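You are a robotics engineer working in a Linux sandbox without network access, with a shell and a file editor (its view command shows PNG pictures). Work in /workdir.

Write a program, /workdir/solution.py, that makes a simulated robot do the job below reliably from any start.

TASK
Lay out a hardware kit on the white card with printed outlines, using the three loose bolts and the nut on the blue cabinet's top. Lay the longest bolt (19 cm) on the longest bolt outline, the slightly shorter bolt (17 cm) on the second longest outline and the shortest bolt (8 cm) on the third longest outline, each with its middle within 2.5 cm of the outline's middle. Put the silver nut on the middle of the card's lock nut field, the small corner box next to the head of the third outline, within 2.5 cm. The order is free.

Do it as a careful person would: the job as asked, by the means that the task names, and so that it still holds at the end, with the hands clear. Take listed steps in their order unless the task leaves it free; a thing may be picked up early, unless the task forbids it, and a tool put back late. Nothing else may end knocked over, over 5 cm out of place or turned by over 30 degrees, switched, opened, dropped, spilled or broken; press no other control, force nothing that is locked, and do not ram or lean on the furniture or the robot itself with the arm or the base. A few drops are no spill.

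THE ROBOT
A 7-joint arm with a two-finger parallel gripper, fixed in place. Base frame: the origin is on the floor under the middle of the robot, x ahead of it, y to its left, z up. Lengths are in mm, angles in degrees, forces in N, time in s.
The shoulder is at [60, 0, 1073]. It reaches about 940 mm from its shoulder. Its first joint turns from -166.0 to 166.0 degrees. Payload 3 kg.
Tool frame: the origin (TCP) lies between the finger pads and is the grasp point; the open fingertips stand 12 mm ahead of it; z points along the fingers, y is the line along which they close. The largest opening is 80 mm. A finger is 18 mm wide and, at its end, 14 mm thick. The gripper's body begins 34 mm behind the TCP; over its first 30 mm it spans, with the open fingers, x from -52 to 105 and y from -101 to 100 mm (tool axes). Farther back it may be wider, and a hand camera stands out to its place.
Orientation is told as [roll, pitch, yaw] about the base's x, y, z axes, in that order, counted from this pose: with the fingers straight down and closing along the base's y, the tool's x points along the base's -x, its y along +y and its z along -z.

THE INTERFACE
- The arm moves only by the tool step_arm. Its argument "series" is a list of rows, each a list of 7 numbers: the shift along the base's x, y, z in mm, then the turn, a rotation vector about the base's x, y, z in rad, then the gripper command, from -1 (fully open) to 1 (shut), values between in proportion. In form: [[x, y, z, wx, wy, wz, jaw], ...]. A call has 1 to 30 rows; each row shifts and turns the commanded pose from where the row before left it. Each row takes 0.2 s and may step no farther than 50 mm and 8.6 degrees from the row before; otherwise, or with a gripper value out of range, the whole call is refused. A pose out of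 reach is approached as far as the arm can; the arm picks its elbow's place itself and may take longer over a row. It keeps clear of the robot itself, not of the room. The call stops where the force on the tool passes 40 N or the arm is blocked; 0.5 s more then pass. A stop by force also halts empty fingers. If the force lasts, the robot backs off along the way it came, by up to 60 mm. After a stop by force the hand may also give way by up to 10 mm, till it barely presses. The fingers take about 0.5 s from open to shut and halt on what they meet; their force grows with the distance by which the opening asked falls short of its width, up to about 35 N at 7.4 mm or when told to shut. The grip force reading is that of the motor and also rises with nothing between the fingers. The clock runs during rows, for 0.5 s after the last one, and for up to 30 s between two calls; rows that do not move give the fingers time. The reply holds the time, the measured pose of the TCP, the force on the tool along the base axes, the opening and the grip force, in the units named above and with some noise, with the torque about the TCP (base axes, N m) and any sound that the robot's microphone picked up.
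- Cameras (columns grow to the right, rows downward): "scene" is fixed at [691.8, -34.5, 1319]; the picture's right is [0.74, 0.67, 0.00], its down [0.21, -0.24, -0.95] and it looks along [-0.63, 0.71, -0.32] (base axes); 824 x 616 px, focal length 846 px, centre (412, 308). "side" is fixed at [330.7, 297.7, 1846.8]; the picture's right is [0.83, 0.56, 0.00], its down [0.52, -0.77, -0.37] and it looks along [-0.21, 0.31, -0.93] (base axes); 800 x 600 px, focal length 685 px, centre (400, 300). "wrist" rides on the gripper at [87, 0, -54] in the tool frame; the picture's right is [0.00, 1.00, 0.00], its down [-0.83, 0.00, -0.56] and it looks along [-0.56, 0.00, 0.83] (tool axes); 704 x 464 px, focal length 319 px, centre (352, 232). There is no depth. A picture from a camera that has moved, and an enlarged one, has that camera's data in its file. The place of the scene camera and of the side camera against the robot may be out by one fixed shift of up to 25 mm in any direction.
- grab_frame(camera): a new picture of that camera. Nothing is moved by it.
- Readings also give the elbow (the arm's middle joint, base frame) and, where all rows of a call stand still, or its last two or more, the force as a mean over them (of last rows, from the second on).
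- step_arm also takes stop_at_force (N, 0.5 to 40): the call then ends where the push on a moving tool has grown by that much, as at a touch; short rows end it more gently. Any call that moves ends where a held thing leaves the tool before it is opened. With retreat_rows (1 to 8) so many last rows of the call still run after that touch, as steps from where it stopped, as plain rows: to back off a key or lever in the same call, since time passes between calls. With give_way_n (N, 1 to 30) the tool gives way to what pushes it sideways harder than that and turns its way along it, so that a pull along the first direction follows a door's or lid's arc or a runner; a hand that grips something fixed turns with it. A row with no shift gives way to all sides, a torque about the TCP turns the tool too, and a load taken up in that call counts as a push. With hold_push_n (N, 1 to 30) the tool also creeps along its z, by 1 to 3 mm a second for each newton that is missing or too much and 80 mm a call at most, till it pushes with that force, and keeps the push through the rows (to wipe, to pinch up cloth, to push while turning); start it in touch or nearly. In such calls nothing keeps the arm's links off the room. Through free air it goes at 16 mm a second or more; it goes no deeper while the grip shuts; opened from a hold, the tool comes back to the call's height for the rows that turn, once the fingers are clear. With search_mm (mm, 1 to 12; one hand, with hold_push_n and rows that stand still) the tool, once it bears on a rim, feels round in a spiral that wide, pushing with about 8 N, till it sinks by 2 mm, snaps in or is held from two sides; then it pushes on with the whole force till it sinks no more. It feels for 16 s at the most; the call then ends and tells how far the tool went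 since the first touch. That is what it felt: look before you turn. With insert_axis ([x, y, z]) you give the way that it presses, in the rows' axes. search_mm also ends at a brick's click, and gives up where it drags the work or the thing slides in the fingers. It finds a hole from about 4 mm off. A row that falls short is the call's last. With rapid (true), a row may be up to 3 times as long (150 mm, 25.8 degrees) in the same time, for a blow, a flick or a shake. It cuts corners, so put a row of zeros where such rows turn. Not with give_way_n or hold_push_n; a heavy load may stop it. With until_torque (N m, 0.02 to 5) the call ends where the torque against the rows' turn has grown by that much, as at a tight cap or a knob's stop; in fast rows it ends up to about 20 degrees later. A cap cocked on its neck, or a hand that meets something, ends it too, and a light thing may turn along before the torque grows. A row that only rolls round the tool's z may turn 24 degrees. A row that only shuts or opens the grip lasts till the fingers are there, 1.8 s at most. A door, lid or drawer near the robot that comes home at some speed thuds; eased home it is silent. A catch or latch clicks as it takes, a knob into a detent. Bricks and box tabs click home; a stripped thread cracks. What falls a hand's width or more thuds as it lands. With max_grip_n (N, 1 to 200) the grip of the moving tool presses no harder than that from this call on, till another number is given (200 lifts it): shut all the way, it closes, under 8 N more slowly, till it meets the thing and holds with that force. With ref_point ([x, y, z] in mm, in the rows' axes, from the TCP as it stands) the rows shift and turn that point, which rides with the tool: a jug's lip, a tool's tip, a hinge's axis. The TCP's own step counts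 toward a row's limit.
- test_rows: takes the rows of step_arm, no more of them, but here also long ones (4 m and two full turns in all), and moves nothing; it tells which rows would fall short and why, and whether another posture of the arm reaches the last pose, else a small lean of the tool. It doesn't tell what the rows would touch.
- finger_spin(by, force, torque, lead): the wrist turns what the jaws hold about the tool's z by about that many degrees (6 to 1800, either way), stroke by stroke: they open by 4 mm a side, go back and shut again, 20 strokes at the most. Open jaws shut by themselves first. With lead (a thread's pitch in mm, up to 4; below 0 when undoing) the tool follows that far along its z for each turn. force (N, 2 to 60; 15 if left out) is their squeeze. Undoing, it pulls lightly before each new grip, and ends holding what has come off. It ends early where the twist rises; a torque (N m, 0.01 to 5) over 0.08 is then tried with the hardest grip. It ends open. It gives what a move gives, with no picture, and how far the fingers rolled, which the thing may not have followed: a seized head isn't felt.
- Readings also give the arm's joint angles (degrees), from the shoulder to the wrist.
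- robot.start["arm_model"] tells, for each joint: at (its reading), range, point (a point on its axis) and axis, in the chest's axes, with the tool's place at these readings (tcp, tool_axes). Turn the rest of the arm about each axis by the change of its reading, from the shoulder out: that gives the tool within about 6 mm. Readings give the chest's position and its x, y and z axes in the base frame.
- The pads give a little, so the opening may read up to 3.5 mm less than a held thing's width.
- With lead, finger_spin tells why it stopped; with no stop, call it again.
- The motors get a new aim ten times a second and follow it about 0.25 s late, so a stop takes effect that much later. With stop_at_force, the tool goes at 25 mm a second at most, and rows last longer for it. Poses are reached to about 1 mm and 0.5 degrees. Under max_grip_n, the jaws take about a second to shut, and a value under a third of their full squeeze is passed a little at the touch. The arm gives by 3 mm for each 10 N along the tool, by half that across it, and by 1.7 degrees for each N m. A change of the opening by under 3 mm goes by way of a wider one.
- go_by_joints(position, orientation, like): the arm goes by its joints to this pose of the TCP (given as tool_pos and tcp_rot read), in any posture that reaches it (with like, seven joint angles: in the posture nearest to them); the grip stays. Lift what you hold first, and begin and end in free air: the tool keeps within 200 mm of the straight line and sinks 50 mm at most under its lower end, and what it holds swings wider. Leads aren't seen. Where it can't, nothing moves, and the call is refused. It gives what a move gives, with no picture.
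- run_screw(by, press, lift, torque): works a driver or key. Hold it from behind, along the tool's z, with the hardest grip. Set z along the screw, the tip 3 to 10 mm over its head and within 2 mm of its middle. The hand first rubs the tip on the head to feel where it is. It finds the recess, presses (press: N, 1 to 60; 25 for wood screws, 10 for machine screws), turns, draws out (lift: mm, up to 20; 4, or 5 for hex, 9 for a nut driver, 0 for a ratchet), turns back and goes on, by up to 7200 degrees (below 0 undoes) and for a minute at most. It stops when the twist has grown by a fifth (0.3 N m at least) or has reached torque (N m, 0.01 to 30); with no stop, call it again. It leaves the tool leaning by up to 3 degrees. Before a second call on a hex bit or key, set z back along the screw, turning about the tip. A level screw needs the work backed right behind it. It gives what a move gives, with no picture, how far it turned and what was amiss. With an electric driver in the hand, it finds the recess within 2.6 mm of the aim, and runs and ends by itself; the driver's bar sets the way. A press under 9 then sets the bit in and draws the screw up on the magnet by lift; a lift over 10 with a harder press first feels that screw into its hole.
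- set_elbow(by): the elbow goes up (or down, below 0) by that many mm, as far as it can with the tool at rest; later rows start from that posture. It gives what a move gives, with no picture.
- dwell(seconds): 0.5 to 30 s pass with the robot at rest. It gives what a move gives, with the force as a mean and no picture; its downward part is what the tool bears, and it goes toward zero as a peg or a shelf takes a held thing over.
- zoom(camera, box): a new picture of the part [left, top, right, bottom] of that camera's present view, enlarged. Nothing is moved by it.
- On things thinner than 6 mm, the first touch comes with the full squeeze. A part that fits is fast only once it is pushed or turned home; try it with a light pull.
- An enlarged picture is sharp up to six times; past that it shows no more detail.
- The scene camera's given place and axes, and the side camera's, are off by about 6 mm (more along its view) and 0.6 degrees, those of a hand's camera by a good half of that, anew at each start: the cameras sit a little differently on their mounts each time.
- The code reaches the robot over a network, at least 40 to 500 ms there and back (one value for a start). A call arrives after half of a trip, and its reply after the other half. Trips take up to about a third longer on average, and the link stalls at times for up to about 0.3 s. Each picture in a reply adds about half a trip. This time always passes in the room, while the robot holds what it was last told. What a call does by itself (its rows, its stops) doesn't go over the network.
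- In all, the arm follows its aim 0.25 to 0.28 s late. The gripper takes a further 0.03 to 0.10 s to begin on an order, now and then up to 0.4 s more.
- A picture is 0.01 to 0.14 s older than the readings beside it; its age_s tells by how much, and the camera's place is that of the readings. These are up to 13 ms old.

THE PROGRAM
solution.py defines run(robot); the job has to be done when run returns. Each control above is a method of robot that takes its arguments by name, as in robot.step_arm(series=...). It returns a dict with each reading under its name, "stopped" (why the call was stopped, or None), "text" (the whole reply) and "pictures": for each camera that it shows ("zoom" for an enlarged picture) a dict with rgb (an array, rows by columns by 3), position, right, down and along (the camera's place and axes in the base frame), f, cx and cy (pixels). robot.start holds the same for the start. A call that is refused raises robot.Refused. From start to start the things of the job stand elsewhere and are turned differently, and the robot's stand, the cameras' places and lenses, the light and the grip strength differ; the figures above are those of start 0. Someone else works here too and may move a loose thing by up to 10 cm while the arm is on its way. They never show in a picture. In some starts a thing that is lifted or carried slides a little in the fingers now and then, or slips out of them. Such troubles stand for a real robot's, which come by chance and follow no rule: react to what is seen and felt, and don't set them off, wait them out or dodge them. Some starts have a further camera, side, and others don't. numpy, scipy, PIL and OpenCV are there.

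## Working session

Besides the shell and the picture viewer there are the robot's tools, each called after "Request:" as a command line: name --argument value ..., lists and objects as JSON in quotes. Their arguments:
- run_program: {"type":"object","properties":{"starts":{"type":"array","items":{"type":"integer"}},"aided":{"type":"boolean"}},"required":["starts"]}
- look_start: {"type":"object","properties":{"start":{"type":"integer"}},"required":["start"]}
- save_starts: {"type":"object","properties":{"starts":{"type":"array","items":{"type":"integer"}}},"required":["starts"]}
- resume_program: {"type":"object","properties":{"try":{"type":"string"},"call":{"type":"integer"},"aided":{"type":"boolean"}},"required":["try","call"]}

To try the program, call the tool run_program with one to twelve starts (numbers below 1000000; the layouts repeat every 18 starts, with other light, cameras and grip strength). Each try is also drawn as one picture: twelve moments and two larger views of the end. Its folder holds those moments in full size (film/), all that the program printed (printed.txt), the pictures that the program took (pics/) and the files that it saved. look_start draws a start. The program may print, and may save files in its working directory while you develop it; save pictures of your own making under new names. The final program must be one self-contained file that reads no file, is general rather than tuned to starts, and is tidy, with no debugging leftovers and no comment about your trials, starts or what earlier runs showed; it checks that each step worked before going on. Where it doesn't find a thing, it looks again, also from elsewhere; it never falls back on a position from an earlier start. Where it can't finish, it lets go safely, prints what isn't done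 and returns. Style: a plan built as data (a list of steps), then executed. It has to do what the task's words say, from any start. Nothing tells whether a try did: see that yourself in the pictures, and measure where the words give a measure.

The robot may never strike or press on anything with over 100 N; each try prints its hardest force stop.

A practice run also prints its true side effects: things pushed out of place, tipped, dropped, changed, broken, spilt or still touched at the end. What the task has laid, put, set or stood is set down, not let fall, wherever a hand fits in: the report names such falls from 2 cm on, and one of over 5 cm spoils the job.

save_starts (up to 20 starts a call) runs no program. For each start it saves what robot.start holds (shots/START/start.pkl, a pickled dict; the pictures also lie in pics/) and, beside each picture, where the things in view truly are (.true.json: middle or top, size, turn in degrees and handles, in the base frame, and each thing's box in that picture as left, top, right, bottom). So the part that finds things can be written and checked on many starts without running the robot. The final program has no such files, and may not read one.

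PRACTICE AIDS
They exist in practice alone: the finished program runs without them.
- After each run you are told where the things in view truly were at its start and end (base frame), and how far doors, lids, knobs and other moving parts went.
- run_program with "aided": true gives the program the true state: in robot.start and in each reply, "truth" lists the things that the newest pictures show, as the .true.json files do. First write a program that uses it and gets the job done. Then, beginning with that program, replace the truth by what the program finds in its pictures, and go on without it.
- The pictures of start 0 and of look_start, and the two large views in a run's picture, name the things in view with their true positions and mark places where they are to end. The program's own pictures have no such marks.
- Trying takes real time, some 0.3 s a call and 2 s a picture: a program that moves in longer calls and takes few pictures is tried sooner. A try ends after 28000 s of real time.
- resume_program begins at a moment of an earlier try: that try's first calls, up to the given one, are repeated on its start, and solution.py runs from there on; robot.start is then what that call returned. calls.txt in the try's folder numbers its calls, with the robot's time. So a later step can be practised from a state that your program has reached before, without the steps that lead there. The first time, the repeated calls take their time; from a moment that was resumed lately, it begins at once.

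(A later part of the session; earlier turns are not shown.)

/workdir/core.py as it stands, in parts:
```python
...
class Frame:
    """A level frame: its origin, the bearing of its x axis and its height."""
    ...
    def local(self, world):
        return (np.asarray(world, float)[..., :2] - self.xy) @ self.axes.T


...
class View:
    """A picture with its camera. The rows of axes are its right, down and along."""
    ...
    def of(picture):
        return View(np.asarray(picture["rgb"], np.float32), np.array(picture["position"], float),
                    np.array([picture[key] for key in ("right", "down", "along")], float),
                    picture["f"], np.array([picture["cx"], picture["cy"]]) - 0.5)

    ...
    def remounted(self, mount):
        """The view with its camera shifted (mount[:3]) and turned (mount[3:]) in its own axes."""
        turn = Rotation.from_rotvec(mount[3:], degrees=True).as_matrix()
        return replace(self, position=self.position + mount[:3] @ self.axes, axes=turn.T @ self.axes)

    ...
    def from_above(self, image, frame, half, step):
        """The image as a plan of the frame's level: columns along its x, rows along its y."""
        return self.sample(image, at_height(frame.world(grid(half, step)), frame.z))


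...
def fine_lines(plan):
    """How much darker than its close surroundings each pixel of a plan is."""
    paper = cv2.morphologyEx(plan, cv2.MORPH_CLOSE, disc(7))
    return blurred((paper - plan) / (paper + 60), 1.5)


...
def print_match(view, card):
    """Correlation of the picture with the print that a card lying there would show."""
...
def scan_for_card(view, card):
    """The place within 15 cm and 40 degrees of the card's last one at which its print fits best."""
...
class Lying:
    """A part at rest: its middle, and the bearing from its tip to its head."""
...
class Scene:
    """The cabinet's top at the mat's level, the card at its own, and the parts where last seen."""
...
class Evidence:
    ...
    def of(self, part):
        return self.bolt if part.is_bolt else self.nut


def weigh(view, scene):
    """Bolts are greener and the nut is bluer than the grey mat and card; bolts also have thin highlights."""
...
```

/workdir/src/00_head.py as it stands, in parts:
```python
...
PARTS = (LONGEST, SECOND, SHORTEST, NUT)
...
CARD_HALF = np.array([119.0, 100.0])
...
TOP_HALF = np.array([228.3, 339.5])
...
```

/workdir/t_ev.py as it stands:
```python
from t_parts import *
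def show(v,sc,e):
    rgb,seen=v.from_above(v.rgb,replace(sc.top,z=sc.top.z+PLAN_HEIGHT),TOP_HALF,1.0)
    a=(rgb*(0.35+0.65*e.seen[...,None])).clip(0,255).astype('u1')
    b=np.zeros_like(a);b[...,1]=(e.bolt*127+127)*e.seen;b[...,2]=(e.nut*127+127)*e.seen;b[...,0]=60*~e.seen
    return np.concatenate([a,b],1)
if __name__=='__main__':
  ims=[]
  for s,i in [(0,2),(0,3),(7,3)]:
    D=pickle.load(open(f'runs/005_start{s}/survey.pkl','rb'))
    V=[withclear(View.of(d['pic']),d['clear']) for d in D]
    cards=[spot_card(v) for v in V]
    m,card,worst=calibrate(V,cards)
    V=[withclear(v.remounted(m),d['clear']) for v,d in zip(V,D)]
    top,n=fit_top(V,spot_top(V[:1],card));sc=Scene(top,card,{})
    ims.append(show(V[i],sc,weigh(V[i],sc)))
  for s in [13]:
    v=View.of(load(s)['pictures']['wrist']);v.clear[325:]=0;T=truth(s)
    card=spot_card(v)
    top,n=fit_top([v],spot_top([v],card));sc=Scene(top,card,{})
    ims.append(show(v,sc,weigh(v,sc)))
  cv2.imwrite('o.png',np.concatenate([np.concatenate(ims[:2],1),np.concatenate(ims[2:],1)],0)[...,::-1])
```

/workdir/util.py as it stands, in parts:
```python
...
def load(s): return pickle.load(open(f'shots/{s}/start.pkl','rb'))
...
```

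Request:
run_program --starts '[3,7]' --aided true

```text
start 3: the program ran to its end; ended at 251 s after 90 calls; force stops 0; side effects: none; picture: runs/007_start3/film.png
truly, at the start (base frame, mm): counted extra long bolt middle [592.0, 350.0, 968.0], turned 0.0 degrees; next card extra long bolt field top [585.0, 0.0, 963.0], turned -90.0 degrees; counted long bolt middle [568.0, -182.0, 968.0], turned 0.0 degrees; next card long bolt field top [544.0, 11.0, 963.0], turned -90.0 degrees; spare medium bolt middle [636.0, 132.0, 967.0], turned 90.0 degrees; next card medium bolt field top [504.0, 51.0, 963.0], turned -90.0 degrees; counted lock nut middle [637.0, -125.0, 966.0], turned -108.0 degrees; next card lock nut field top [459.0, 72.0, 963.0], turned -90.0 degrees; next kit card middle [520.0, -4.0, 961.0], turned -90.0 degrees; top parts cabinet drawer middle [466.0, 100.0, 863.0], slid to 0.0 (shut 0.0, open 375.0); second parts cabinet drawer middle [466.0, 100.0, 755.0], slid to 0.0 (shut 0.0, open 375.0)
truly, at the end (base frame, mm): counted extra long bolt middle [586.0, 0.0, 970.0], turned -90.0 degrees; next card extra long bolt field top [590.0, 0.0, 963.0], turned -90.0 degrees; counted long bolt middle [548.0, 11.0, 970.0], turned -91.0 degrees; next card long bolt field top [548.0, 12.0, 963.0], turned -90.0 degrees; spare medium bolt middle [508.0, 52.0, 969.0], turned -89.0 degrees; next card medium bolt field top [508.0, 52.0, 963.0], turned -90.0 degrees; counted lock nut middle [460.0, 74.0, 969.0], turned -108.0 degrees; next card lock nut field top [464.0, 73.0, 963.0], turned -90.0 degrees; next kit card middle [524.0, -4.0, 961.0], turned -90.0 degrees; top parts cabinet drawer middle [466.0, 100.0, 863.0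], slid to 0.0 (shut 0.0, open 375.0); second parts cabinet drawer middle [466.0, 100.0, 755.0], slid to 0.0 (shut 0.0, open 375.0)
truly, parts that move: top parts cabinet drawer slides from 0 (shut) to 375 (open) mm: 0 at the start, 0 to 0 on the way, 0 at the end; second parts cabinet drawer slides from 0 (shut) to 375 (open) mm: 0 at the start, 0 to 0 on the way, 0 at the end; third parts cabinet drawer slides from 0 (shut) to 375 (open) mm: 0 at the start, 0 to 0 on the way, 0 at the end; fourth parts cabinet drawer slides from 0 (shut) to 375 (open) mm: 0 at the start, 0 to 0 on the way, 0 at the end
done: the longest bolt lies on its outline, 4 mm off
done: the second longest bolt lies on its outline, 2 mm off
done: the shortest bolt lies on its outline, 1 mm off
done: the lock nut lies on its outline, 4 mm off

start 7: the program ran to its end; ended at 304 s after 105 calls; force stops 0; side effects: none; picture: runs/007_start7/film.png
truly, at the start (base frame, mm): counted extra long bolt middle [54.0, 721.0, 968.0], turned 45.0 degrees; next card extra long bolt field top [394.0, 504.0, 963.0], turned -45.0 degrees; counted long bolt middle [620.0, 441.0, 968.0], turned 45.0 degrees; next card long bolt field top [357.0, 483.0, 963.0], turned -45.0 degrees; spare medium bolt middle [187.0, 563.0, 967.0], turned 135.0 degrees; next card medium bolt field top [300.0, 483.0, 963.0], turned -45.0 degrees; counted lock nut middle [480.0, 556.0, 966.0], turned -176.0 degrees; next card lock nut field top [254.0, 466.0, 963.0], turned -45.0 degrees; next kit card middle [351.0, 455.0, 961.0], turned -45.0 degrees; top parts cabinet drawer middle [259.0, 471.0, 863.0], slid to 0.0 (shut 0.0, open 375.0)
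truly, at the end (base frame, mm): counted extra long bolt middle [393.0, 506.0, 970.0], turned -45.0 degrees; next card extra long bolt field top [394.0, 504.0, 963.0], turned -45.0 degrees; counted long bolt middle [354.0, 484.0, 970.0], turned -45.0 degrees; next card long bolt field top [357.0, 483.0, 963.0], turned -45.0 degrees; spare medium bolt middle [300.0, 484.0, 969.0], turned -44.0 degrees; next card medium bolt field top [300.0, 483.0, 963.0], turned -45.0 degrees; counted lock nut middle [252.0, 463.0, 969.0], turned 179.0 degrees; next card lock nut field top [254.0, 466.0, 963.0], turned -45.0 degrees; next kit card middle [351.0, 455.0, 961.0], turned -45.0 degrees; top parts cabinet drawer middle [259.0, 471.0, 863.0], slid to 0.0 (shut 0.0, open 375.0)
truly, parts that move: top parts cabinet drawer slides from 0 (shut) to 375 (open) mm: 0 at the start, 0 to 0 on the way, 0 at the end
lay lock nut: something lies on the outline of the lock nut
lay lock nut: something lies on the outline of the lock nut
lay lock nut: something lies on the outline of the lock nut
lay lock nut: something lies on the outline of the lock nut
lay lock nut: something lies on the outline of the lock nut
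lay lock nut: something lies on the outline of the lock nut
lay lock nut: something lies on the outline of the lock nut
done: the longest bolt lies on its outline, 1 mm off
done: the second longest bolt lies on its outline, 2 mm off
done: the shortest bolt lies on its outline, 1 mm off
done: the lock nut lies on its outline, 4 mm off
```

```bash
cd /workdir && cat runs/007_start3/dev.txt | cut -c1-250; grep -v step runs/007_start7/dev.txt | cut -c1-250
```

```text
survey
    step 3.2 7  [415.5, -9.5, 1282.0] [0.1, 5.0, -1.4] w 80.0 F [-0.1, 0.6, -0.5] j7 0.9 
    step 10.0 8  [463.5, 253.8, 1242.0] [-0.3, 5.1, -0.3] w 80.0 F [0.0, -1.3, 0.3] j7 28.0 
    step 13.2 9  [462.7, -44.7, 1242.9] [0.0, 5.1, -0.1] w 80.0 F [0.1, 0.4, 0.0] j7 -4.5 
    step 17.1 12  [471.5, 17.3, 1211.7] [0.0, 17.8, -70.0] w 80.0 F [-0.6, -0.5, -0.6] j7 62.2 
    step 23.9 26  [496.9, -110.2, 1182.1] [-0.2, -10.1, 100.2] w 80.0 F [-0.2, -0.5, -0.7] j7 -112.5 
lay longest bolt
    step 42.0 15  [586.4, 349.2, 1018.0] [0.1, 0.1, -0.6] w 80.0 F [0.2, -0.2, 0.3] j7 36.1 
  obs#5 5.4s card  | long e-0.7,-0.6,-0 f0.93 s0.80
    step 52.8 2  [584.4, 348.4, 1017.8] [0.0, 0.1, -0.2] w 26.1 F [0.5, 0.5, -0.7] j7 35.9 
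pick [584.7 349.4 972.5  -0.    0.    0. ] open 26.0 bite 7.1 room 67 stretch 553
    step 54.4 4  [584.6, 349.1, 991.6] [0.0, 0.1, -0.2] w 26.1 F [0.8, 0.3, -0.8] j7 36.1 
    step 55.4 2  [584.5, 349.0, 992.8] [0.0, 0.1, -0.2] w 26.1 F [-0.4, 0.6, 0.2] j7 36.1 
    step 59.5 17 2.5 [585.2, 349.9, 972.4] [0.0, 0.0, 0.3] w 26.1 F [-0.3, 0.6, 0.5] j7 35.9 stopped in row 17: the force on the tool changed by as much as was ask
    step 60.5 2  [585.1, 349.9, 972.4] [0.0, 0.0, 0.3] w 26.1 F [0.5, 0.0, 0.3] j7 35.9 
    step 62.0 3  [585.2, 349.9, 972.5] [0.1, 0.0, 0.3] w 11.1 F [-0.6, -0.9, 2.3] j7 35.9 
    step 63.7 5  [585.1, 350.3, 1011.3] [0.0, 0.1, 0.3] w 11.1 F [0.3, -0.6, -1.3] j7 35.5 
carry_to_outline
    step 67.8 17  [585.6, 6.0, 1009.8] [0.3, -0.1, -90.1] w 11.1 F [0.0, -0.1, -1.4] j7 90.8 
  obs#6 1.6s card [-0.6  1.1]
    step 70.8 2  [585.3, 7.4, 1010.6] [0.2, -0.1, -90.0] w 11.1 F [0.0, 0.4, -2.1] j7 90.9 
set_down [584.8   7.9 975.5 -90.    0.    0. ] room 112
    step 72.1 3  [585.4, 7.5, 997.7] [0.2, -0.1, -90.0] w 11.1 F [-0.2, -0.1, -2.0] j7 90.8 
    step 73.2 2  [584.6, 8.0, 997.3] [-0.2, 0.2, -90.0] w 11.1 F [-0.1, -0.2, -1.9] j7 90.5 
    step 77.5 21 4.0 [584.5, 7.2, 975.1] [-0.2, 0.0, -90.0] w 11.1 F [-0.6, -0.4, -1.3] j7 90.3 stopped in row 18: the force on the tool changed by as much as was ask
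    step 79.8 3  [584.5, 7.2, 975.1] [-0.2, 0.0, -90.0] w 26.2 F [-0.1, 0.1, 0.9] j7 90.3 
    step 81.3 4  [585.0, 6.5, 1019.8] [-0.2, 0.0, -90.0] w 26.2 F [-0.3, -0.8, 1.1] j7 90.8 
check
    step 84.8 14  [477.7, -3.1, 1179.5] [0.0, 6.2, 0.1] w 79.8 F [0.3, 0.0, -0.4] j7 4.0 
  obs#7 5.7s card [0.4 1. ] | shor e0.6,-0.8,2 f0.95 s0.91 | seco e1.8,-0.4,1 f0.99 s0.90 | long e-0.8,-0.7,-0 f0.70 s1.00 SURE | lock e-0.1,1.1,-0 f0.89 s0.96 SURE
lay second longest bolt
    step 95.9 8  [562.9, -184.2, 1019.0] [0.0, 0.4, 0.6] w 79.8 F [1.1, -0.3, 0.0] j7 -21.2 
  obs#8 3.9s card [-0.3  0.2] | long e181.6,-7.7,90 f0.98 s0.82 | seco e0.4,0.4,-0 f0.98 s0.91 | lock e-1.2,0.2,-0 f0.88 s0.21
    step 104.1 2  [561.9, -183.4, 1018.2] [0.0, 0.3, 0.1] w 25.4 F [-0.2, -0.2, 1.2] j7 -20.6 
pick [ 562.5 -181.6  972.5   -0.     0.     0. ] open 26.0 bite 7.1 room 180 stretch 459
    step 105.6 4  [562.8, -182.5, 993.0] [-0.1, 0.3, 0.0] w 25.4 F [0.0, 0.1, 0.2] j7 -21.4 
    step 106.7 2  [562.4, -180.7, 993.2] [0.1, -0.4, 0.1] w 25.4 F [-0.3, 0.4, -1.3] j7 -21.5 
    step 110.5 17 2.5 [562.5, -181.2, 972.4] [0.0, -0.3, 0.1] w 25.4 F [-0.1, 0.3, 0.2] j7 -22.4 stopped in row 15: the force on the tool changed by as much as was ask
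    step 111.6 2  [562.4, -181.2, 973.4] [0.1, -0.4, 0.1] w 25.4 F [0.2, -0.6, -0.5] j7 -22.4 
    step 113.1 3  [562.4, -181.2, 973.4] [0.1, -0.4, -0.2] w 11.1 F [-0.5, -0.3, -0.5] j7 -22.1 
    step 114.8 5  [563.2, -180.6, 1009.7] [0.1, -0.4, -0.2] w 11.1 F [-0.4, -1.0, -1.9] j7 -20.5 
carry_to_outline
    step 119.0 17  [545.6, 18.4, 1011.2] [0.2, 0.1, -90.1] w 11.1 F [1.1, 0.3, -1.6] j7 93.5 
  obs#9 2.6s card [0.1 0.5] | long e-0.1,-0.2,-0 f0.88 s0.54
    step 123.0 2  [546.2, 17.7, 1011.3] [0.2, 0.1, -90.8] w 11.1 F [0.2, 0.0, -2.1] j7 94.0 
set_down [547.9  17.5 976.4 -90.6   0.    0. ] room 149
    step 124.2 3  [546.7, 18.5, 997.8] [0.1, 0.1, -90.8] w 11.1 F [-0.1, -0.2, -1.3] j7 93.9 
    step 125.3 2  [547.8, 16.6, 998.5] [0.2, 0.1, -90.8] w 11.1 F [-0.2, 0.2, -1.4] j7 93.6 
    step 129.6 21 4.0 [548.2, 16.7, 975.9] [0.2, -0.3, -90.9] w 11.1 F [-0.9, -0.2, 0.8] j7 93.7 stopped in row 18: the force on the tool changed by as much as was ask
    step 131.1 3  [548.3, 16.6, 975.9] [-0.2, 0.0, -90.9] w 26.0 F [0.6, -0.2, -0.5] j7 93.2 
    step 132.5 4  [547.7, 17.3, 1020.1] [-0.2, 0.0, -90.9] w 26.0 F [0.2, 0.1, -0.2] j7 94.0 
check
    step 136.0 14  [483.8, -3.6, 1179.6] [-0.2, 6.2, 0.1] w 79.9 F [0.1, -0.1, -0.4] j7 5.2 
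  obs#10 4.7s card [0.2 0.7] | shor e0.3,-0.6,2 f0.96 s0.98 SURE | seco e-0.1,-0.3,-0 f0.71 s1.00 SURE | long e-0.6,-0.8,-0 f0.71 s1.00 SURE | lock e0.4,1.5,-0 f0.89 s0.99 SURE
lay shortest bolt
    step 147.3 14  [636.7, 127.2, 1016.6] [0.0, 0.3, 92.2] w 79.9 F [0.2, 0.4, 0.0] j7 -81.9 
  obs#11 5.3s card [-1.3  5.2] | shor e0.3,0.0,0 f0.86 s1.00 SURE | long e-0.5,-1.3,-0 f0.83 s0.35 | seco e-1.5,-2.8,178 f0.80 s0.33
    step 156.2 2  [635.8, 136.1, 1016.6] [0.0, 0.3, 90.4] w 23.5 F [0.0, 0.1, 0.7] j7 -79.3 
pick [636.  137.5 972.5  90.1   0.    0. ] open 24.0 bite 5.8 room 64 stretch 515
    step 157.7 4  [635.2, 137.2, 992.4] [0.0, 0.3, 90.4] w 23.5 F [0.3, -0.1, -0.4] j7 -80.5 
    step 158.8 2  [635.2, 137.0, 992.6] [-0.3, -0.1, 89.9] w 23.5 F [0.0, 0.0, 0.1] j7 -80.3 
    step 162.6 17 2.5 [636.1, 136.7, 972.4] [-0.2, -0.1, 89.9] w 23.5 F [1.2, -0.4, 0.6] j7 -80.8 stopped in row 16: the force on the tool changed by as much as was ask
    step 163.7 2  [635.8, 136.9, 973.4] [-0.3, -0.1, 89.9] w 23.5 F [-0.2, 0.8, -0.5] j7 -80.8 
    step 165.2 3  [635.9, 136.9, 973.4] [-0.3, -0.1, 89.9] w 8.8 F [0.0, 0.9, -0.5] j7 -80.8 
    step 166.9 5  [636.5, 137.0, 1011.4] [-0.3, -0.1, 89.9] w 8.8 F [0.5, 0.1, -0.5] j7 -79.8 
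carry_to_outline
    step 173.6 30  [510.7, 52.2, 1012.0] [0.0, 0.2, -84.0] w 8.8 F [0.3, -0.2, -0.8] j7 94.8 
    step 174.9 2  [506.8, 50.2, 1012.6] [0.0, 0.2, -90.3] w 8.8 F [-0.3, 0.0, -0.9] j7 100.9 
  obs#12 4.2s card [0.3 1.9] | long e0.3,-0.6,-1 f0.89 s0.50 | seco e0.8,0.1,0 f0.94 s0.49
    step 180.4 2  [507.3, 46.6, 1012.4] [0.0, 0.1, -89.4] w 8.8 F [0.7, 0.6, -0.4] j7 99.7 
set_down [507.6  48.  976.4 -89.6   0.    0. ] room 189
    step 181.7 3  [507.4, 46.7, 998.9] [0.0, 0.1, -89.4] w 8.8 F [0.6, 0.3, -0.6] j7 99.3 
    step 182.8 2  [507.3, 48.5, 999.0] [0.0, 0.1, -89.4] w 8.8 F [0.1, 0.2, -0.2] j7 99.5 
    step 186.7 21 4.0 [507.6, 47.7, 976.0] [0.0, 0.1, -89.4] w 8.8 F [-0.4, 0.3, 0.3] j7 98.7 stopped in row 16: the force on the tool changed by as much as was ask
    step 188.2 3  [507.7, 47.7, 976.0] [0.0, 0.1, -89.4] w 23.5 F [0.2, -0.1, 0.2] j7 98.8 
    step 189.7 4  [506.8, 46.6, 1021.2] [0.0, 0.1, -89.4] w 23.5 F [-0.5, 0.5, 0.7] j7 99.7 
check
    step 193.0 13  [484.8, -0.9, 1178.3] [0.1, 6.1, -0.1] w 80.0 F [0.5, -0.2, 0.1] j7 10.6 
  obs#13 5.5s card [0.7 1.6] | shor e-0.3,-0.3,-1 f0.57 s1.00 SURE | seco e-0.3,0.2,-0 f0.73 s1.00 SURE | long e-0.7,-0.4,-0 f0.73 s1.00 SURE | lock e-0.2,1.4,-0 f0.92 s0.98 SURE
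lay lock nut
    step 204.9 8  [637.4, -124.1, 1015.4] [0.0, 0.0, -15.2] w 80.0 F [-0.2, -0.4, 0.7] j7 -5.4 
  obs#14 5.7s card  | seco e19.5,38.1,1 f0.55 s0.45 | lock e0.0,1.6,-0 f0.93 s1.00 SURE | long e-1.0,-0.7,-0 f0.54 s0.41
    step 215.8 1  [637.4, -123.9, 1015.6] [0.0, -0.1, -15.1] w 36.3 F [0.3, -0.4, -0.1] j7 -5.3 
pick [ 638.5 -125.5  972.5  -15.     0.     0. ] open 36.0 bite 5.5 room 104 stretch 515
    step 217.3 4  [638.0, -125.2, 991.4] [0.0, -0.1, -15.2] w 36.3 F [0.7, -0.8, 0.2] j7 -6.8 
    step 218.4 2  [638.7, -124.3, 993.6] [0.0, -0.1, -15.1] w 36.3 F [-0.5, -0.5, -0.4] j7 -6.6 
    step 222.5 17 2.5 [639.1, -125.6, 972.3] [0.0, -0.1, -15.2] w 36.3 F [0.3, 0.0, 0.4] j7 -7.9 stopped in row 17: the force on the tool changed by as much as was ask
    step 223.6 2  [639.1, -125.6, 972.3] [0.0, -0.1, -15.1] w 36.3 F [0.7, -0.9, 0.9] j7 -7.9 
    step 225.0 3  [639.3, -125.5, 973.3] [0.0, -0.1, -15.1] w 20.7 F [-0.3, 0.1, 0.2] j7 -7.9 
    step 226.8 5  [639.6, -125.9, 1010.8] [0.0, -0.1, -15.1] w 20.7 F [0.7, -0.1, -0.3] j7 -5.7 
carry_to_outline
    step 229.9 12  [462.8, 75.0, 1010.1] [0.1, 0.1, -14.8] w 20.7 F [0.2, 0.1, 0.2] j7 35.7 
  obs#15 1.5s card [-0.2  1.8]
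    step 233.0 2  [461.2, 74.5, 1011.1] [0.1, 0.1, -14.8] w 20.7 F [-0.3, 0.3, -0.3] j7 35.9 
set_down [462.1  73.6 976.3 -15.    0.    0. ] room 281
    step 234.2 3  [461.9, 73.5, 997.3] [0.1, 0.1, -14.8] w 20.7 F [-1.3, -0.5, 0.3] j7 35.4 
    step 235.3 2  [461.8, 73.2, 998.4] [0.0, -0.2, -15.1] w 20.7 F [-0.1, 0.4, -0.1] j7 35.9 
    step 239.8 21 4.0 [461.8, 73.2, 975.4] [0.0, -0.2, -15.1] w 20.7 F [0.5, 0.2, 1.1] j7 35.2 stopped in row 19: the force on the tool changed by as much as was ask
    step 241.1 3  [461.8, 73.1, 975.4] [0.0, -0.2, -15.1] w 35.7 F [-0.5, -0.2, 0.8] j7 35.2 
    step 242.6 4  [460.8, 73.3, 1020.8] [0.0, -0.2, -15.1] w 35.7 F [-0.5, 0.2, 0.3] j7 36.1 
check
    step 244.5 6  [482.9, -2.1, 1179.8] [0.0, 6.3, -0.1] w 79.8 F [-0.2, 0.2, 0.4] j7 11.7 
  obs#16 5.1s card [0.3 1. ] | shor e-0.2,-0.8,-2 f0.54 s1.00 SURE | seco e-0.2,-0.2,-0 f0.75 s1.00 SURE | long e-0.7,-0.8,-0 f0.74 s1.00 SURE | lock e1.1,0.3,-0 f0.73 s1.00 SURE
inspect
check
    step 250.9 2  [483.8, -2.5, 1179.5] [-0.1, 6.3, -0.2] w 79.8 F [-0.1, -0.3, -0.1] j7 11.6 
  obs#17 5.3s card [0.2 0.6] | shor e0.0,-1.0,-1 f0.55 s1.00 SURE | seco e-0.1,-0.3,-0 f0.75 s1.00 SURE | long e-0.7,-0.9,-0 f0.74 s1.00 SURE | lock e1.3,0.1,-0 f0.72 s1.00 SURE
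survey
lay longest bolt
  obs#5 5.4s card  | long e-0.6,-0.2,-0 f0.83 s1.00 SURE
nudge longest bolt [ 40.7 733.6 983.4 134.8   0.    0. ] shift [ 19. -19.   0.] room 23
  obs#6 4.2s card [-0.8  0.9] | shor e-0.5,-0.4,0 f0.99 s1.00 SURE | long e1.2,-0.1,0 f0.94 s1.00 SURE
  obs#7 5.6s card  | long e0.7,-0.3,0 f0.92 s0.79
pick [ 65.1 701.6 973.4  45.4   0.    0. ] open 26.0 bite 7.1 room 17 stretch 623
carry_to_outline
  obs#8 1.6s card [-0.8  0.4] | lock e-0.1,0.9,-0 f0.92 s0.42
set_down [388.8 509.3 975.4 -45.    0.    0. ] room 111
check
  obs#9 5.0s card [-0.9  0.1] | shor e0.2,-0.3,0 f0.90 s1.00 SURE | seco e2.4,-7.9,-6 f0.94 s0.30 | long e0.6,-0.2,-1 f0.67 s1.00 SURE | lock e-1.5,-1.1,-0 f0.86 s1.00 SURE
lay second longest bolt
  obs#10 5.3s card  | long e206.3,125.1,90 f0.96 s0.86 | seco e0.6,0.1,0 f0.96 s0.87
pick [616.2 437.3 973.4  45.3   0.    0. ] open 26.0 bite 7.1 room 47 stretch 629
carry_to_outline
  obs#11 2.5s card [-0.9  0.2] | long e1.5,-0.1,-0 f0.88 s0.64
set_down [351.8 486.9 975.5 -45.1   0.    0. ] room 153
check
  obs#12 4.8s card [-0.3  0.9] | seco e0.3,0.1,-1 f0.78 s1.00 SURE | shor e0.6,-0.2,1 f0.89 s1.00 SURE | long e0.7,-0.4,-1 f0.72 s1.00 SURE | lock e-1.6,-1.1,-0 f0.93 s1.00 SURE
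lay shortest bolt
  obs#13 5.5s card  | shor e0.5,-0.1,0 f0.86 s1.00 SURE
pick [188.7 561.5 973.4 135.    0.    0. ] open 24.0 bite 6.1 room 219 stretch 500
carry_to_outline
  obs#14 4.0s card [0.6 0.4] | seco e1.1,0.5,-0 f0.94 s0.50 | long e1.7,-0.5,-1 f0.87 s0.44
set_down [298.6 484.3 975.7 -44.3   0.    0. ] room 192
check
  obs#15 5.6s card [-0.4  1. ] | shor e-0.2,-0.1,-1 f0.56 s1.00 SURE | seco e0.1,0.2,-1 f0.70 s1.00 SURE | long e0.4,-0.1,-1 f0.70 s1.00 SURE | lock e-0.9,-0.6,-0 f0.97 s1.00 SURE
lay lock nut
  obs#16 5.7s card [50.9 20.2] | seco e-4.2,43.7,-0 f0.66 s0.32 | lock e-0.8,-1.1,-0 f0.96 s1.00 SURE
  TROUBLE in lay something lies on the outline of the lock nut
recover
lay lock nut
  TROUBLE in lay something lies on the outline of the lock nut
recover
lay lock nut
  TROUBLE in lay something lies on the outline of the lock nut
recover
lay lock nut
  TROUBLE in lay something lies on the outline of the lock nut
recover
lay lock nut
  TROUBLE in lay something lies on the outline of the lock nut
recover
lay lock nut
  TROUBLE in lay something lies on the outline of the lock nut
recover
lay lock nut
  TROUBLE in lay something lies on the outline of the lock nut
recover
inspect
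check
  obs#17 6.3s card [0. 1.] | seco e0.5,0.1,-1 f0.69 s1.00 SURE | shor e0.3,-0.3,-1 f0.46 s1.00 SURE | long e0.6,-0.4,-1 f0.62 s1.00 SURE | lock e-0.5,-0.8,-0 f0.93 s1.00 SURE
lay lock nut
  obs#18 5.4s card  | long e-16.2,0.8,180 f0.64 s0.23 | lock e-0.9,-1.2,-0 f0.95 s1.00 SURE
pick [480.8 557.3 973.4  59.9   0.    0. ] open 36.0 bite 5.5 room 59 stretch 620
carry_to_outline
  obs#19 2.9s card [-1.1  0.5] | shor e-1.4,-3.4,2 f0.87 s0.34
set_down [252.6 465.  976.3  59.9   0.    0. ] room 286
check
  obs#20 4.9s card [-0.3  1. ] | seco e-0.0,0.3,-1 f0.77 s1.00 SURE | shor e-0.3,-0.1,-1 f0.65 s1.00 SURE | long e0.4,-0.2,-1 f0.71 s1.00 SURE | lock e-0.4,-0.1,0 f0.79 s1.00 SURE
inspect
check
  obs#21 5.4s card [-0.2  1. ] | shor e-0.2,-0.1,-1 f0.56 s1.00 SURE | seco e0.2,0.3,-1 f0.72 s1.00 SURE | long e0.4,-0.1,-1 f0.69 s1.00 SURE | lock e-0.9,0.2,0 f0.74 s1.00 SURE
```

View /workdir/runs/007_start7/film.png

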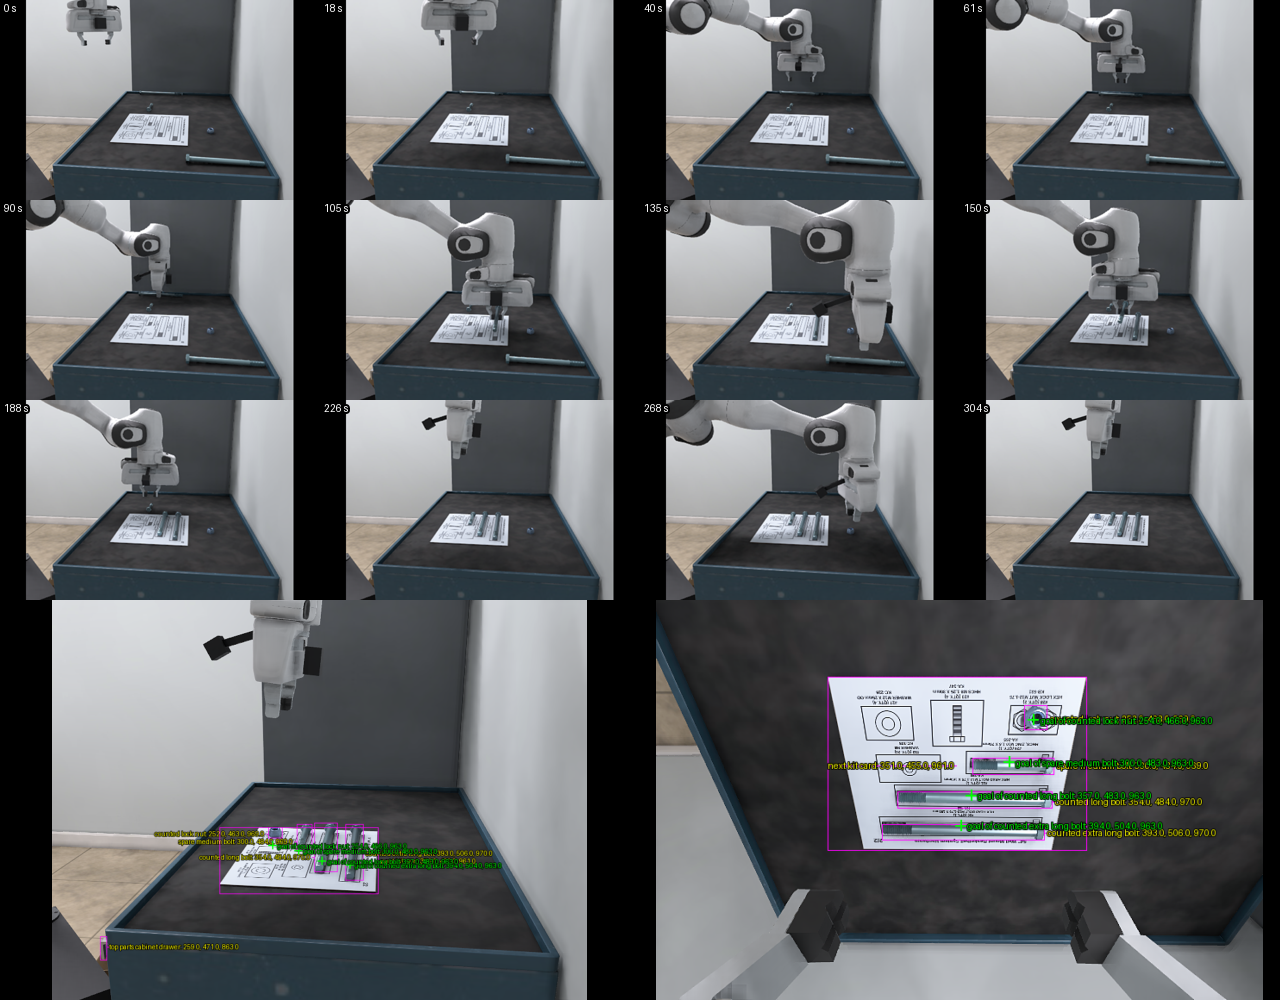

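```bash
cd /workdir && cat > t_shots.py <<'E'
from t_ev import *
import sys
PN={p.name:p for p in PARTS}
def shots(run): return pickle.load(open(f'runs/{run}/shots.pkl','rb'))
def vs(d):
    v=replace(View.of(d['pic']),blinds=d['blinds']).remounted(d['mount']);s=d['scene']
    sc=s and Scene(Frame(*s['top']),Frame(*s['card']),{PN[n]:Lying(PN[n],*l) for n,l in s['parts'].items()})
    return v,sc
def oncard(run,i,half=(150,130)):
    v,sc=vs(shots(run)[i]);e=weigh(v,sc);im=show(v,sc,e);w=im.shape[1]//2
    c=(sc.top.local(sc.card.xy)+TOP_HALF).astype(int)
    a=im[max(c[1]-130,0):c[1]+130];return cv2.resize(np.concatenate([a[:,max(c[0]-110,0):c[0]+110],a[:,w+max(c[0]-110,0):w+c[0]+110]],1),(880,520),interpolation=cv2.INTER_CUBIC)
if __name__=='__main__':
    ims=[oncard('007_start7',17),oncard('007_start3',17),oncard('007_start7',14),oncard('007_start7',19)]
    cv2.imwrite('o.png',np.concatenate([np.concatenate(ims[:2],1),np.concatenate(ims[2:],1)],0)[...,::-1])
E
python3 t_shots.py
```

```text
(no output)
```

View /workdir/o.png

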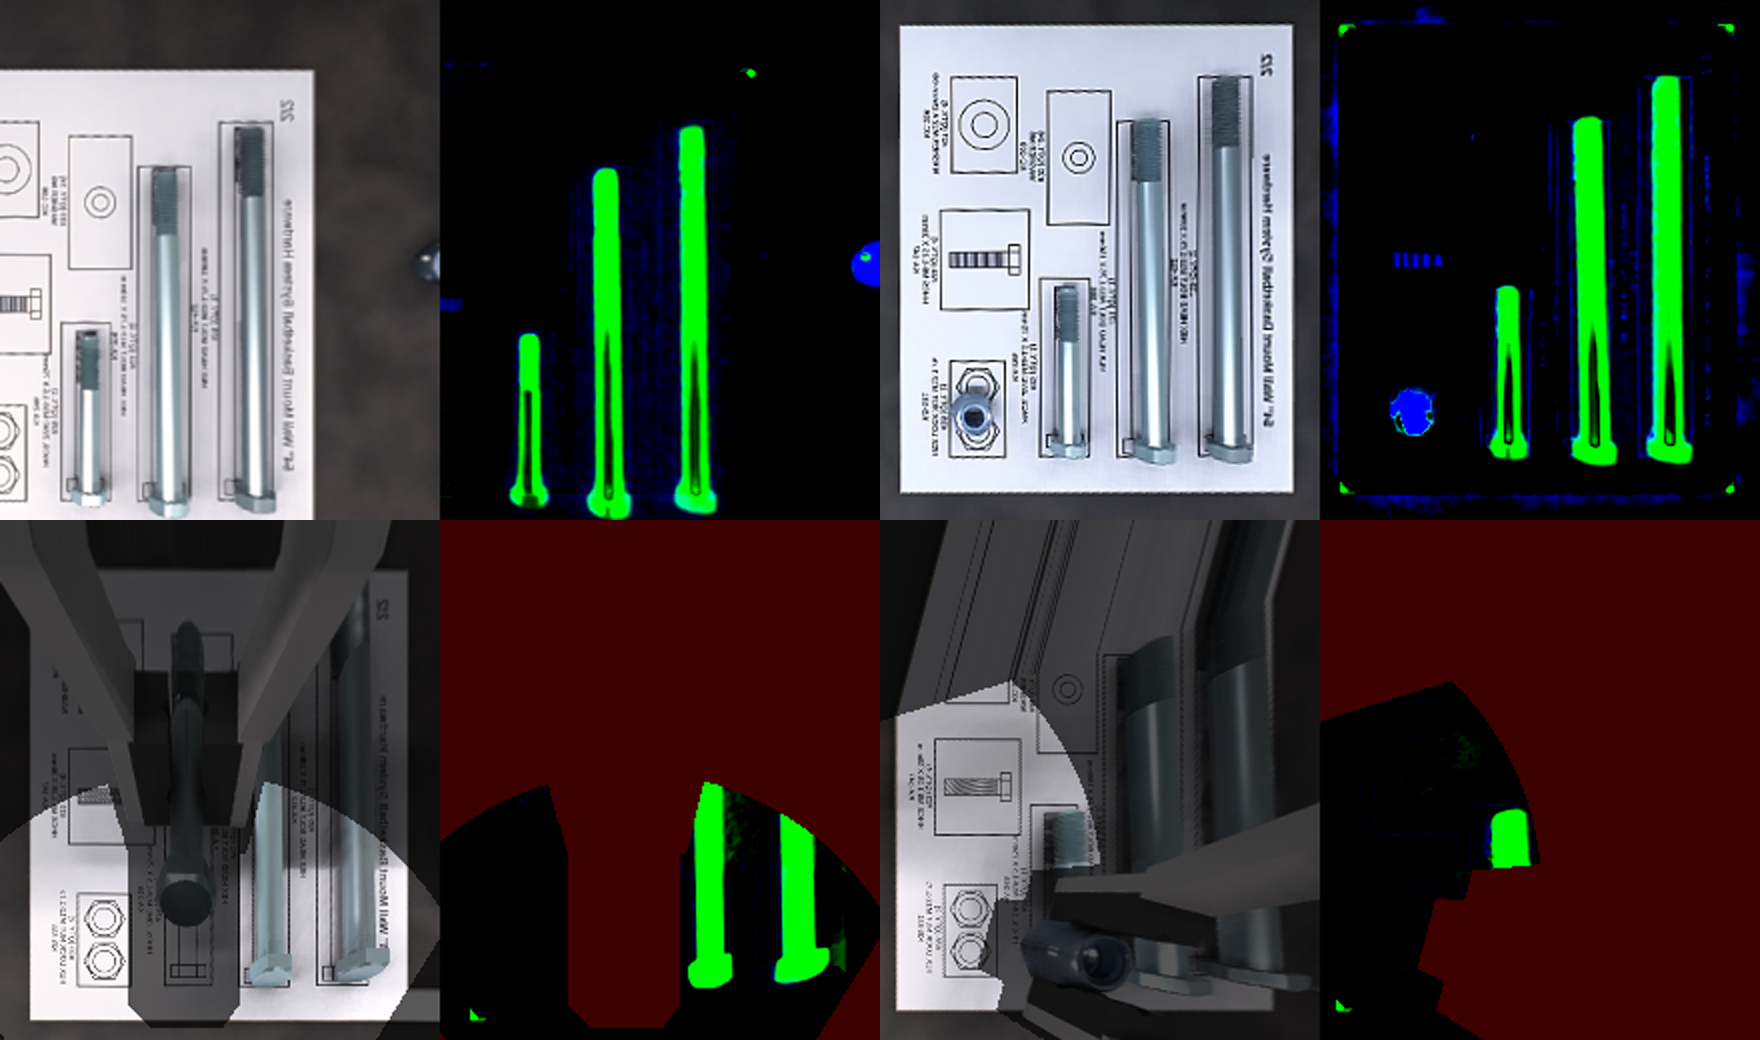

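```bash
cd /workdir && cat > t_pm.py <<'E'
from t_shots import *
for run in sys.argv[1:]:
  for i,d in enumerate(shots(run)):
    v,sc=vs(d)
    if not sc: continue
    T={t['name']:t for t in d['truth'] or []};t=T.get('next kit card')
    card=Frame(np.array(t['centre'][:2]),t['yaw'],sc.card.z) if t else sc.card
    _,seen=v.from_above(v.whiteness,card,CARD_HALF-6,1.0);seen=ndimage.minimum_filter(seen,7).mean()
    o=f"{run} {i} {d['held']} seen {seen:.2f} m {print_match(v,card):.2f}"
    for off in ([0,0],[70,-50]):
        c=scan_for_card(v,replace(card,xy=card.xy+off));_,s2=v.from_above(v.whiteness,c,CARD_HALF-6,1.0)
        o+=f" | scan {(c.xy-card.xy).round()} {c.angle-card.angle:.0f} seen {ndimage.minimum_filter(s2,7).mean():.2f} m {print_match(v,c):.2f}"
    print(o)
E
python3 t_pm.py 007_start3 007_start7
```

```text
007_start3 5 None seen 0.00 m 0.00 | scan [ 67. 194.] 28 seen 0.36 m 0.06 | scan [133.  90.] -40 seen 0.11 m 0.00
007_start3 6 longest bolt seen 0.45 m 0.55 | scan [0. 0.] 0 seen 0.45 m 0.55 | scan [0. 0.] 0 seen 0.45 m 0.55
007_start3 7 None seen 1.00 m 0.55 | scan [0. 2.] 0 seen 1.00 m 0.55 | scan [0. 2.] 0 seen 1.00 m 0.55
007_start3 8 None seen 0.21 m 0.50 | scan [  68. -154.] -10 seen 0.77 m 0.20 | scan [  68. -153.] -10 seen 0.77 m 0.20
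007_start3 9 second longest bolt seen 0.45 m 0.36 | scan [0. 2.] 0 seen 0.45 m 0.36 | scan [0. 2.] 0 seen 0.45 m 0.36
007_start3 10 None seen 1.00 m 0.58 | scan [0. 0.] 0 seen 1.00 m 0.58 | scan [0. 0.] 0 seen 1.00 m 0.58
007_start3 11 None seen 0.15 m 0.00 | scan [100.  11.] 10 seen 0.33 m 0.18 | scan [101.  14.] 12 seen 0.34 m 0.17
007_start3 12 shortest bolt seen 0.39 m 0.45 | scan [0. 0.] 0 seen 0.39 m 0.45 | scan [0. 0.] 0 seen 0.39 m 0.45
007_start3 13 None seen 1.00 m 0.52 | scan [0. 2.] 0 seen 1.00 m 0.53 | scan [0. 2.] 0 seen 1.00 m 0.53
007_start3 14 None seen 0.13 m 0.00 | scan [  47. -100.] -2 seen 0.54 m 0.22 | scan [  50. -102.] 0 seen 0.56 m 0.22
007_start3 15 lock nut seen 0.45 m 0.61 | scan [0. 0.] 0 seen 0.45 m 0.61 | scan [0. 0.] 0 seen 0.45 m 0.61
007_start3 16 None seen 1.00 m 0.56 | scan [0. 2.] 0 seen 1.00 m 0.56 | scan [0. 2.] 0 seen 1.00 m 0.56
007_start3 17 None seen 1.00 m 0.55 | scan [0. 0.] 0 seen 1.00 m 0.55 | scan [0. 0.] 0 seen 1.00 m 0.55
007_start7 5 None seen 0.00 m 0.00 | scan [-140. -119.] -40 seen 0.00 m 0.00 | scan [ 70. -50.] 0 seen 0.00 m 0.00
007_start7 6 None seen 0.47 m 0.55 | scan [-1.  1.] 0 seen 0.48 m 0.57 | scan [-1.  1.] 0 seen 0.47 m 0.58
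007_start7 7 None seen 0.00 m 0.00 | scan [-172.  103.] -30 seen 0.27 m 0.08 | scan [-65.  89.] -40 seen 0.10 m 0.00
007_start7 8 longest bolt seen 0.43 m 0.57 | scan [0. 0.] 0 seen 0.43 m 0.57 | scan [-1.  1.] 0 seen 0.43 m 0.57
007_start7 9 None seen 1.00 m 0.35 | scan [0. 0.] 0 seen 1.00 m 0.35 | scan [-1.  1.] 0 seen 1.00 m 0.35
007_start7 10 None seen 0.00 m 0.00 | scan [ 187. -100.] -28 seen 0.31 m 0.09 | scan [261. -50.] -2 seen 0.72 m 0.11
007_start7 11 second longest bolt seen 0.45 m 0.48 | scan [0. 0.] 0 seen 0.45 m 0.48 | scan [-1.  1.] 0 seen 0.45 m 0.47
007_start7 12 None seen 1.00 m 0.39 | scan [0. 0.] 0 seen 1.00 m 0.39 | scan [-1.  1.] 0 seen 1.00 m 0.40
007_start7 13 None seen 0.03 m 0.00 | scan [-141.   59.] 8 seen 0.63 m 0.14 | scan [-35.  57.] -2 seen 0.26 m 0.21
007_start7 14 shortest bolt seen 0.39 m 0.39 | scan [0. 0.] 0 seen 0.39 m 0.39 | scan [-1.  1.] 0 seen 0.39 m 0.38
007_start7 15 None seen 1.00 m 0.40 | scan [0. 0.] 0 seen 1.00 m 0.40 | scan [-1.  1.] 0 seen 1.00 m 0.42
007_start7 16 None seen 0.08 m 0.00 | scan [51. 20.] 0 seen 0.34 m 0.36 | scan [50. 21.] 0 seen 0.34 m 0.37
007_start7 17 None seen 1.00 m 0.50 | scan [0. 0.] 0 seen 1.00 m 0.50 | scan [-1.  1.] 0 seen 1.00 m 0.51
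007_start7 18 None seen 0.07 m 0.00 | scan [99. 31.] 0 seen 0.50 m 0.22 | scan [47. 24.] 0 seen 0.32 m 0.40
007_start7 19 lock nut seen 0.48 m 0.39 | scan [0. 0.] 0 seen 0.48 m 0.39 | scan [-1.  1.] 0 seen 0.49 m 0.42
007_start7 20 None seen 1.00 m 0.39 | scan [-1.  1.] 0 seen 1.00 m 0.39 | scan [-1.  1.] 0 seen 1.00 m 0.40
007_start7 21 None seen 1.00 m 0.36 | scan [0. 0.] 0 seen 1.00 m 0.36 | scan [-1.  1.] 0 seen 1.00 m 0.37
```

```bash
cd /workdir && python3 - <<'E'
from t_shots import *
D=shots('007_start7');ims=[]
for i in (9,17):
    v,sc=vs(D[i]);plan,seen=v.from_above(v.whiteness,sc.card,CARD_HALF-6,1.0)
    f=fine_lines(plan)
    b=np.concatenate([plan,np.clip(f*1000,0,255)],0)[::-1]
    b=cv2.resize(b,None,fx=464/b.shape[0],fy=464/b.shape[0])
    ims.append(np.concatenate([v.rgb,np.dstack([b]*3)],1))
cv2.imwrite('o.png',np.concatenate(ims,0)[...,::-1])
E
```

```text
[ WARN:0@1.322] global loadsave.cpp:1063 imwrite_ Unsupported depth image for selected encoder is fallbacked to CV_8U.
```

View /workdir/o.png

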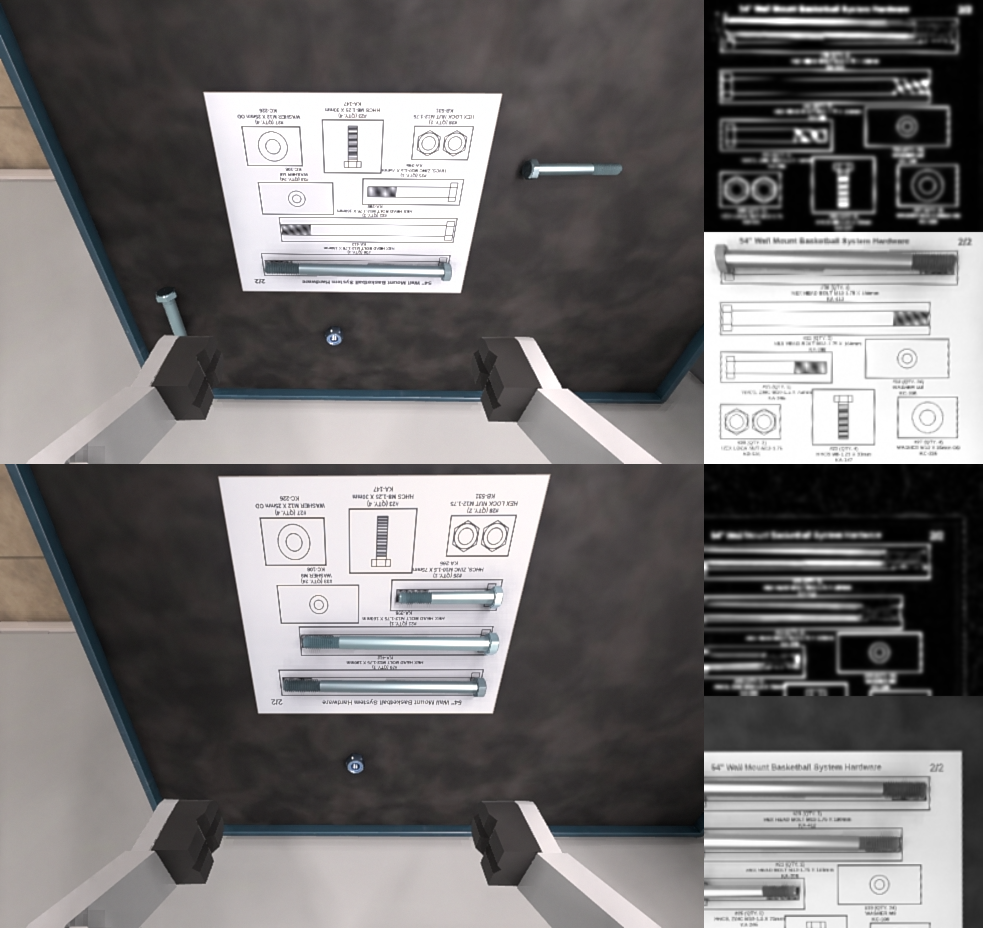

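```bash
cd /workdir && python3 - <<'E'
from t_shots import *
import matplotlib
E
python3 - <<'E'
from t_shots import *
acc=[]
for run in ('007_start7','007_start3'):
  D=shots(run);_,sc=vs(D[5]);m=D[5]['mount']
  for d in D[:5]:
    v=replace(View.of(d['pic']),blinds=d['blinds']).remounted(m)
    plan,seen=v.from_above(v.whiteness,sc.card,CARD_HALF,0.25)
    acc.append(plan/np.median(plan))
a=np.clip((np.median(acc,0)-0.45)/0.6,0,1)*255
im=np.dstack([a]*3).astype('u1')[::-1].copy()
for x in range(-110,111,10):
    cv2.line(im,(int((x+119)*4),0),(int((x+119)*4),800),(255,150,150) if x%50 else (255,0,0),1);cv2.putText(im,str(x),(int((x+119)*4)-12,795),0,0.35,(0,0,255))
for y in range(-90,91,10):
    cv2.line(im,(0,int((100-y)*4)),(960,int((100-y)*4)),(255,150,150) if y%50 else (255,0,0),1);cv2.putText(im,str(y),(2,int((100-y)*4)),0,0.35,(0,0,255))
cv2.imwrite('o.png',im[...,::-1])
E
```

```text
Traceback (most recent call last):
  File "<stdin>", line 2, in <module>
ModuleNotFoundError: No module named 'matplotlib'
```

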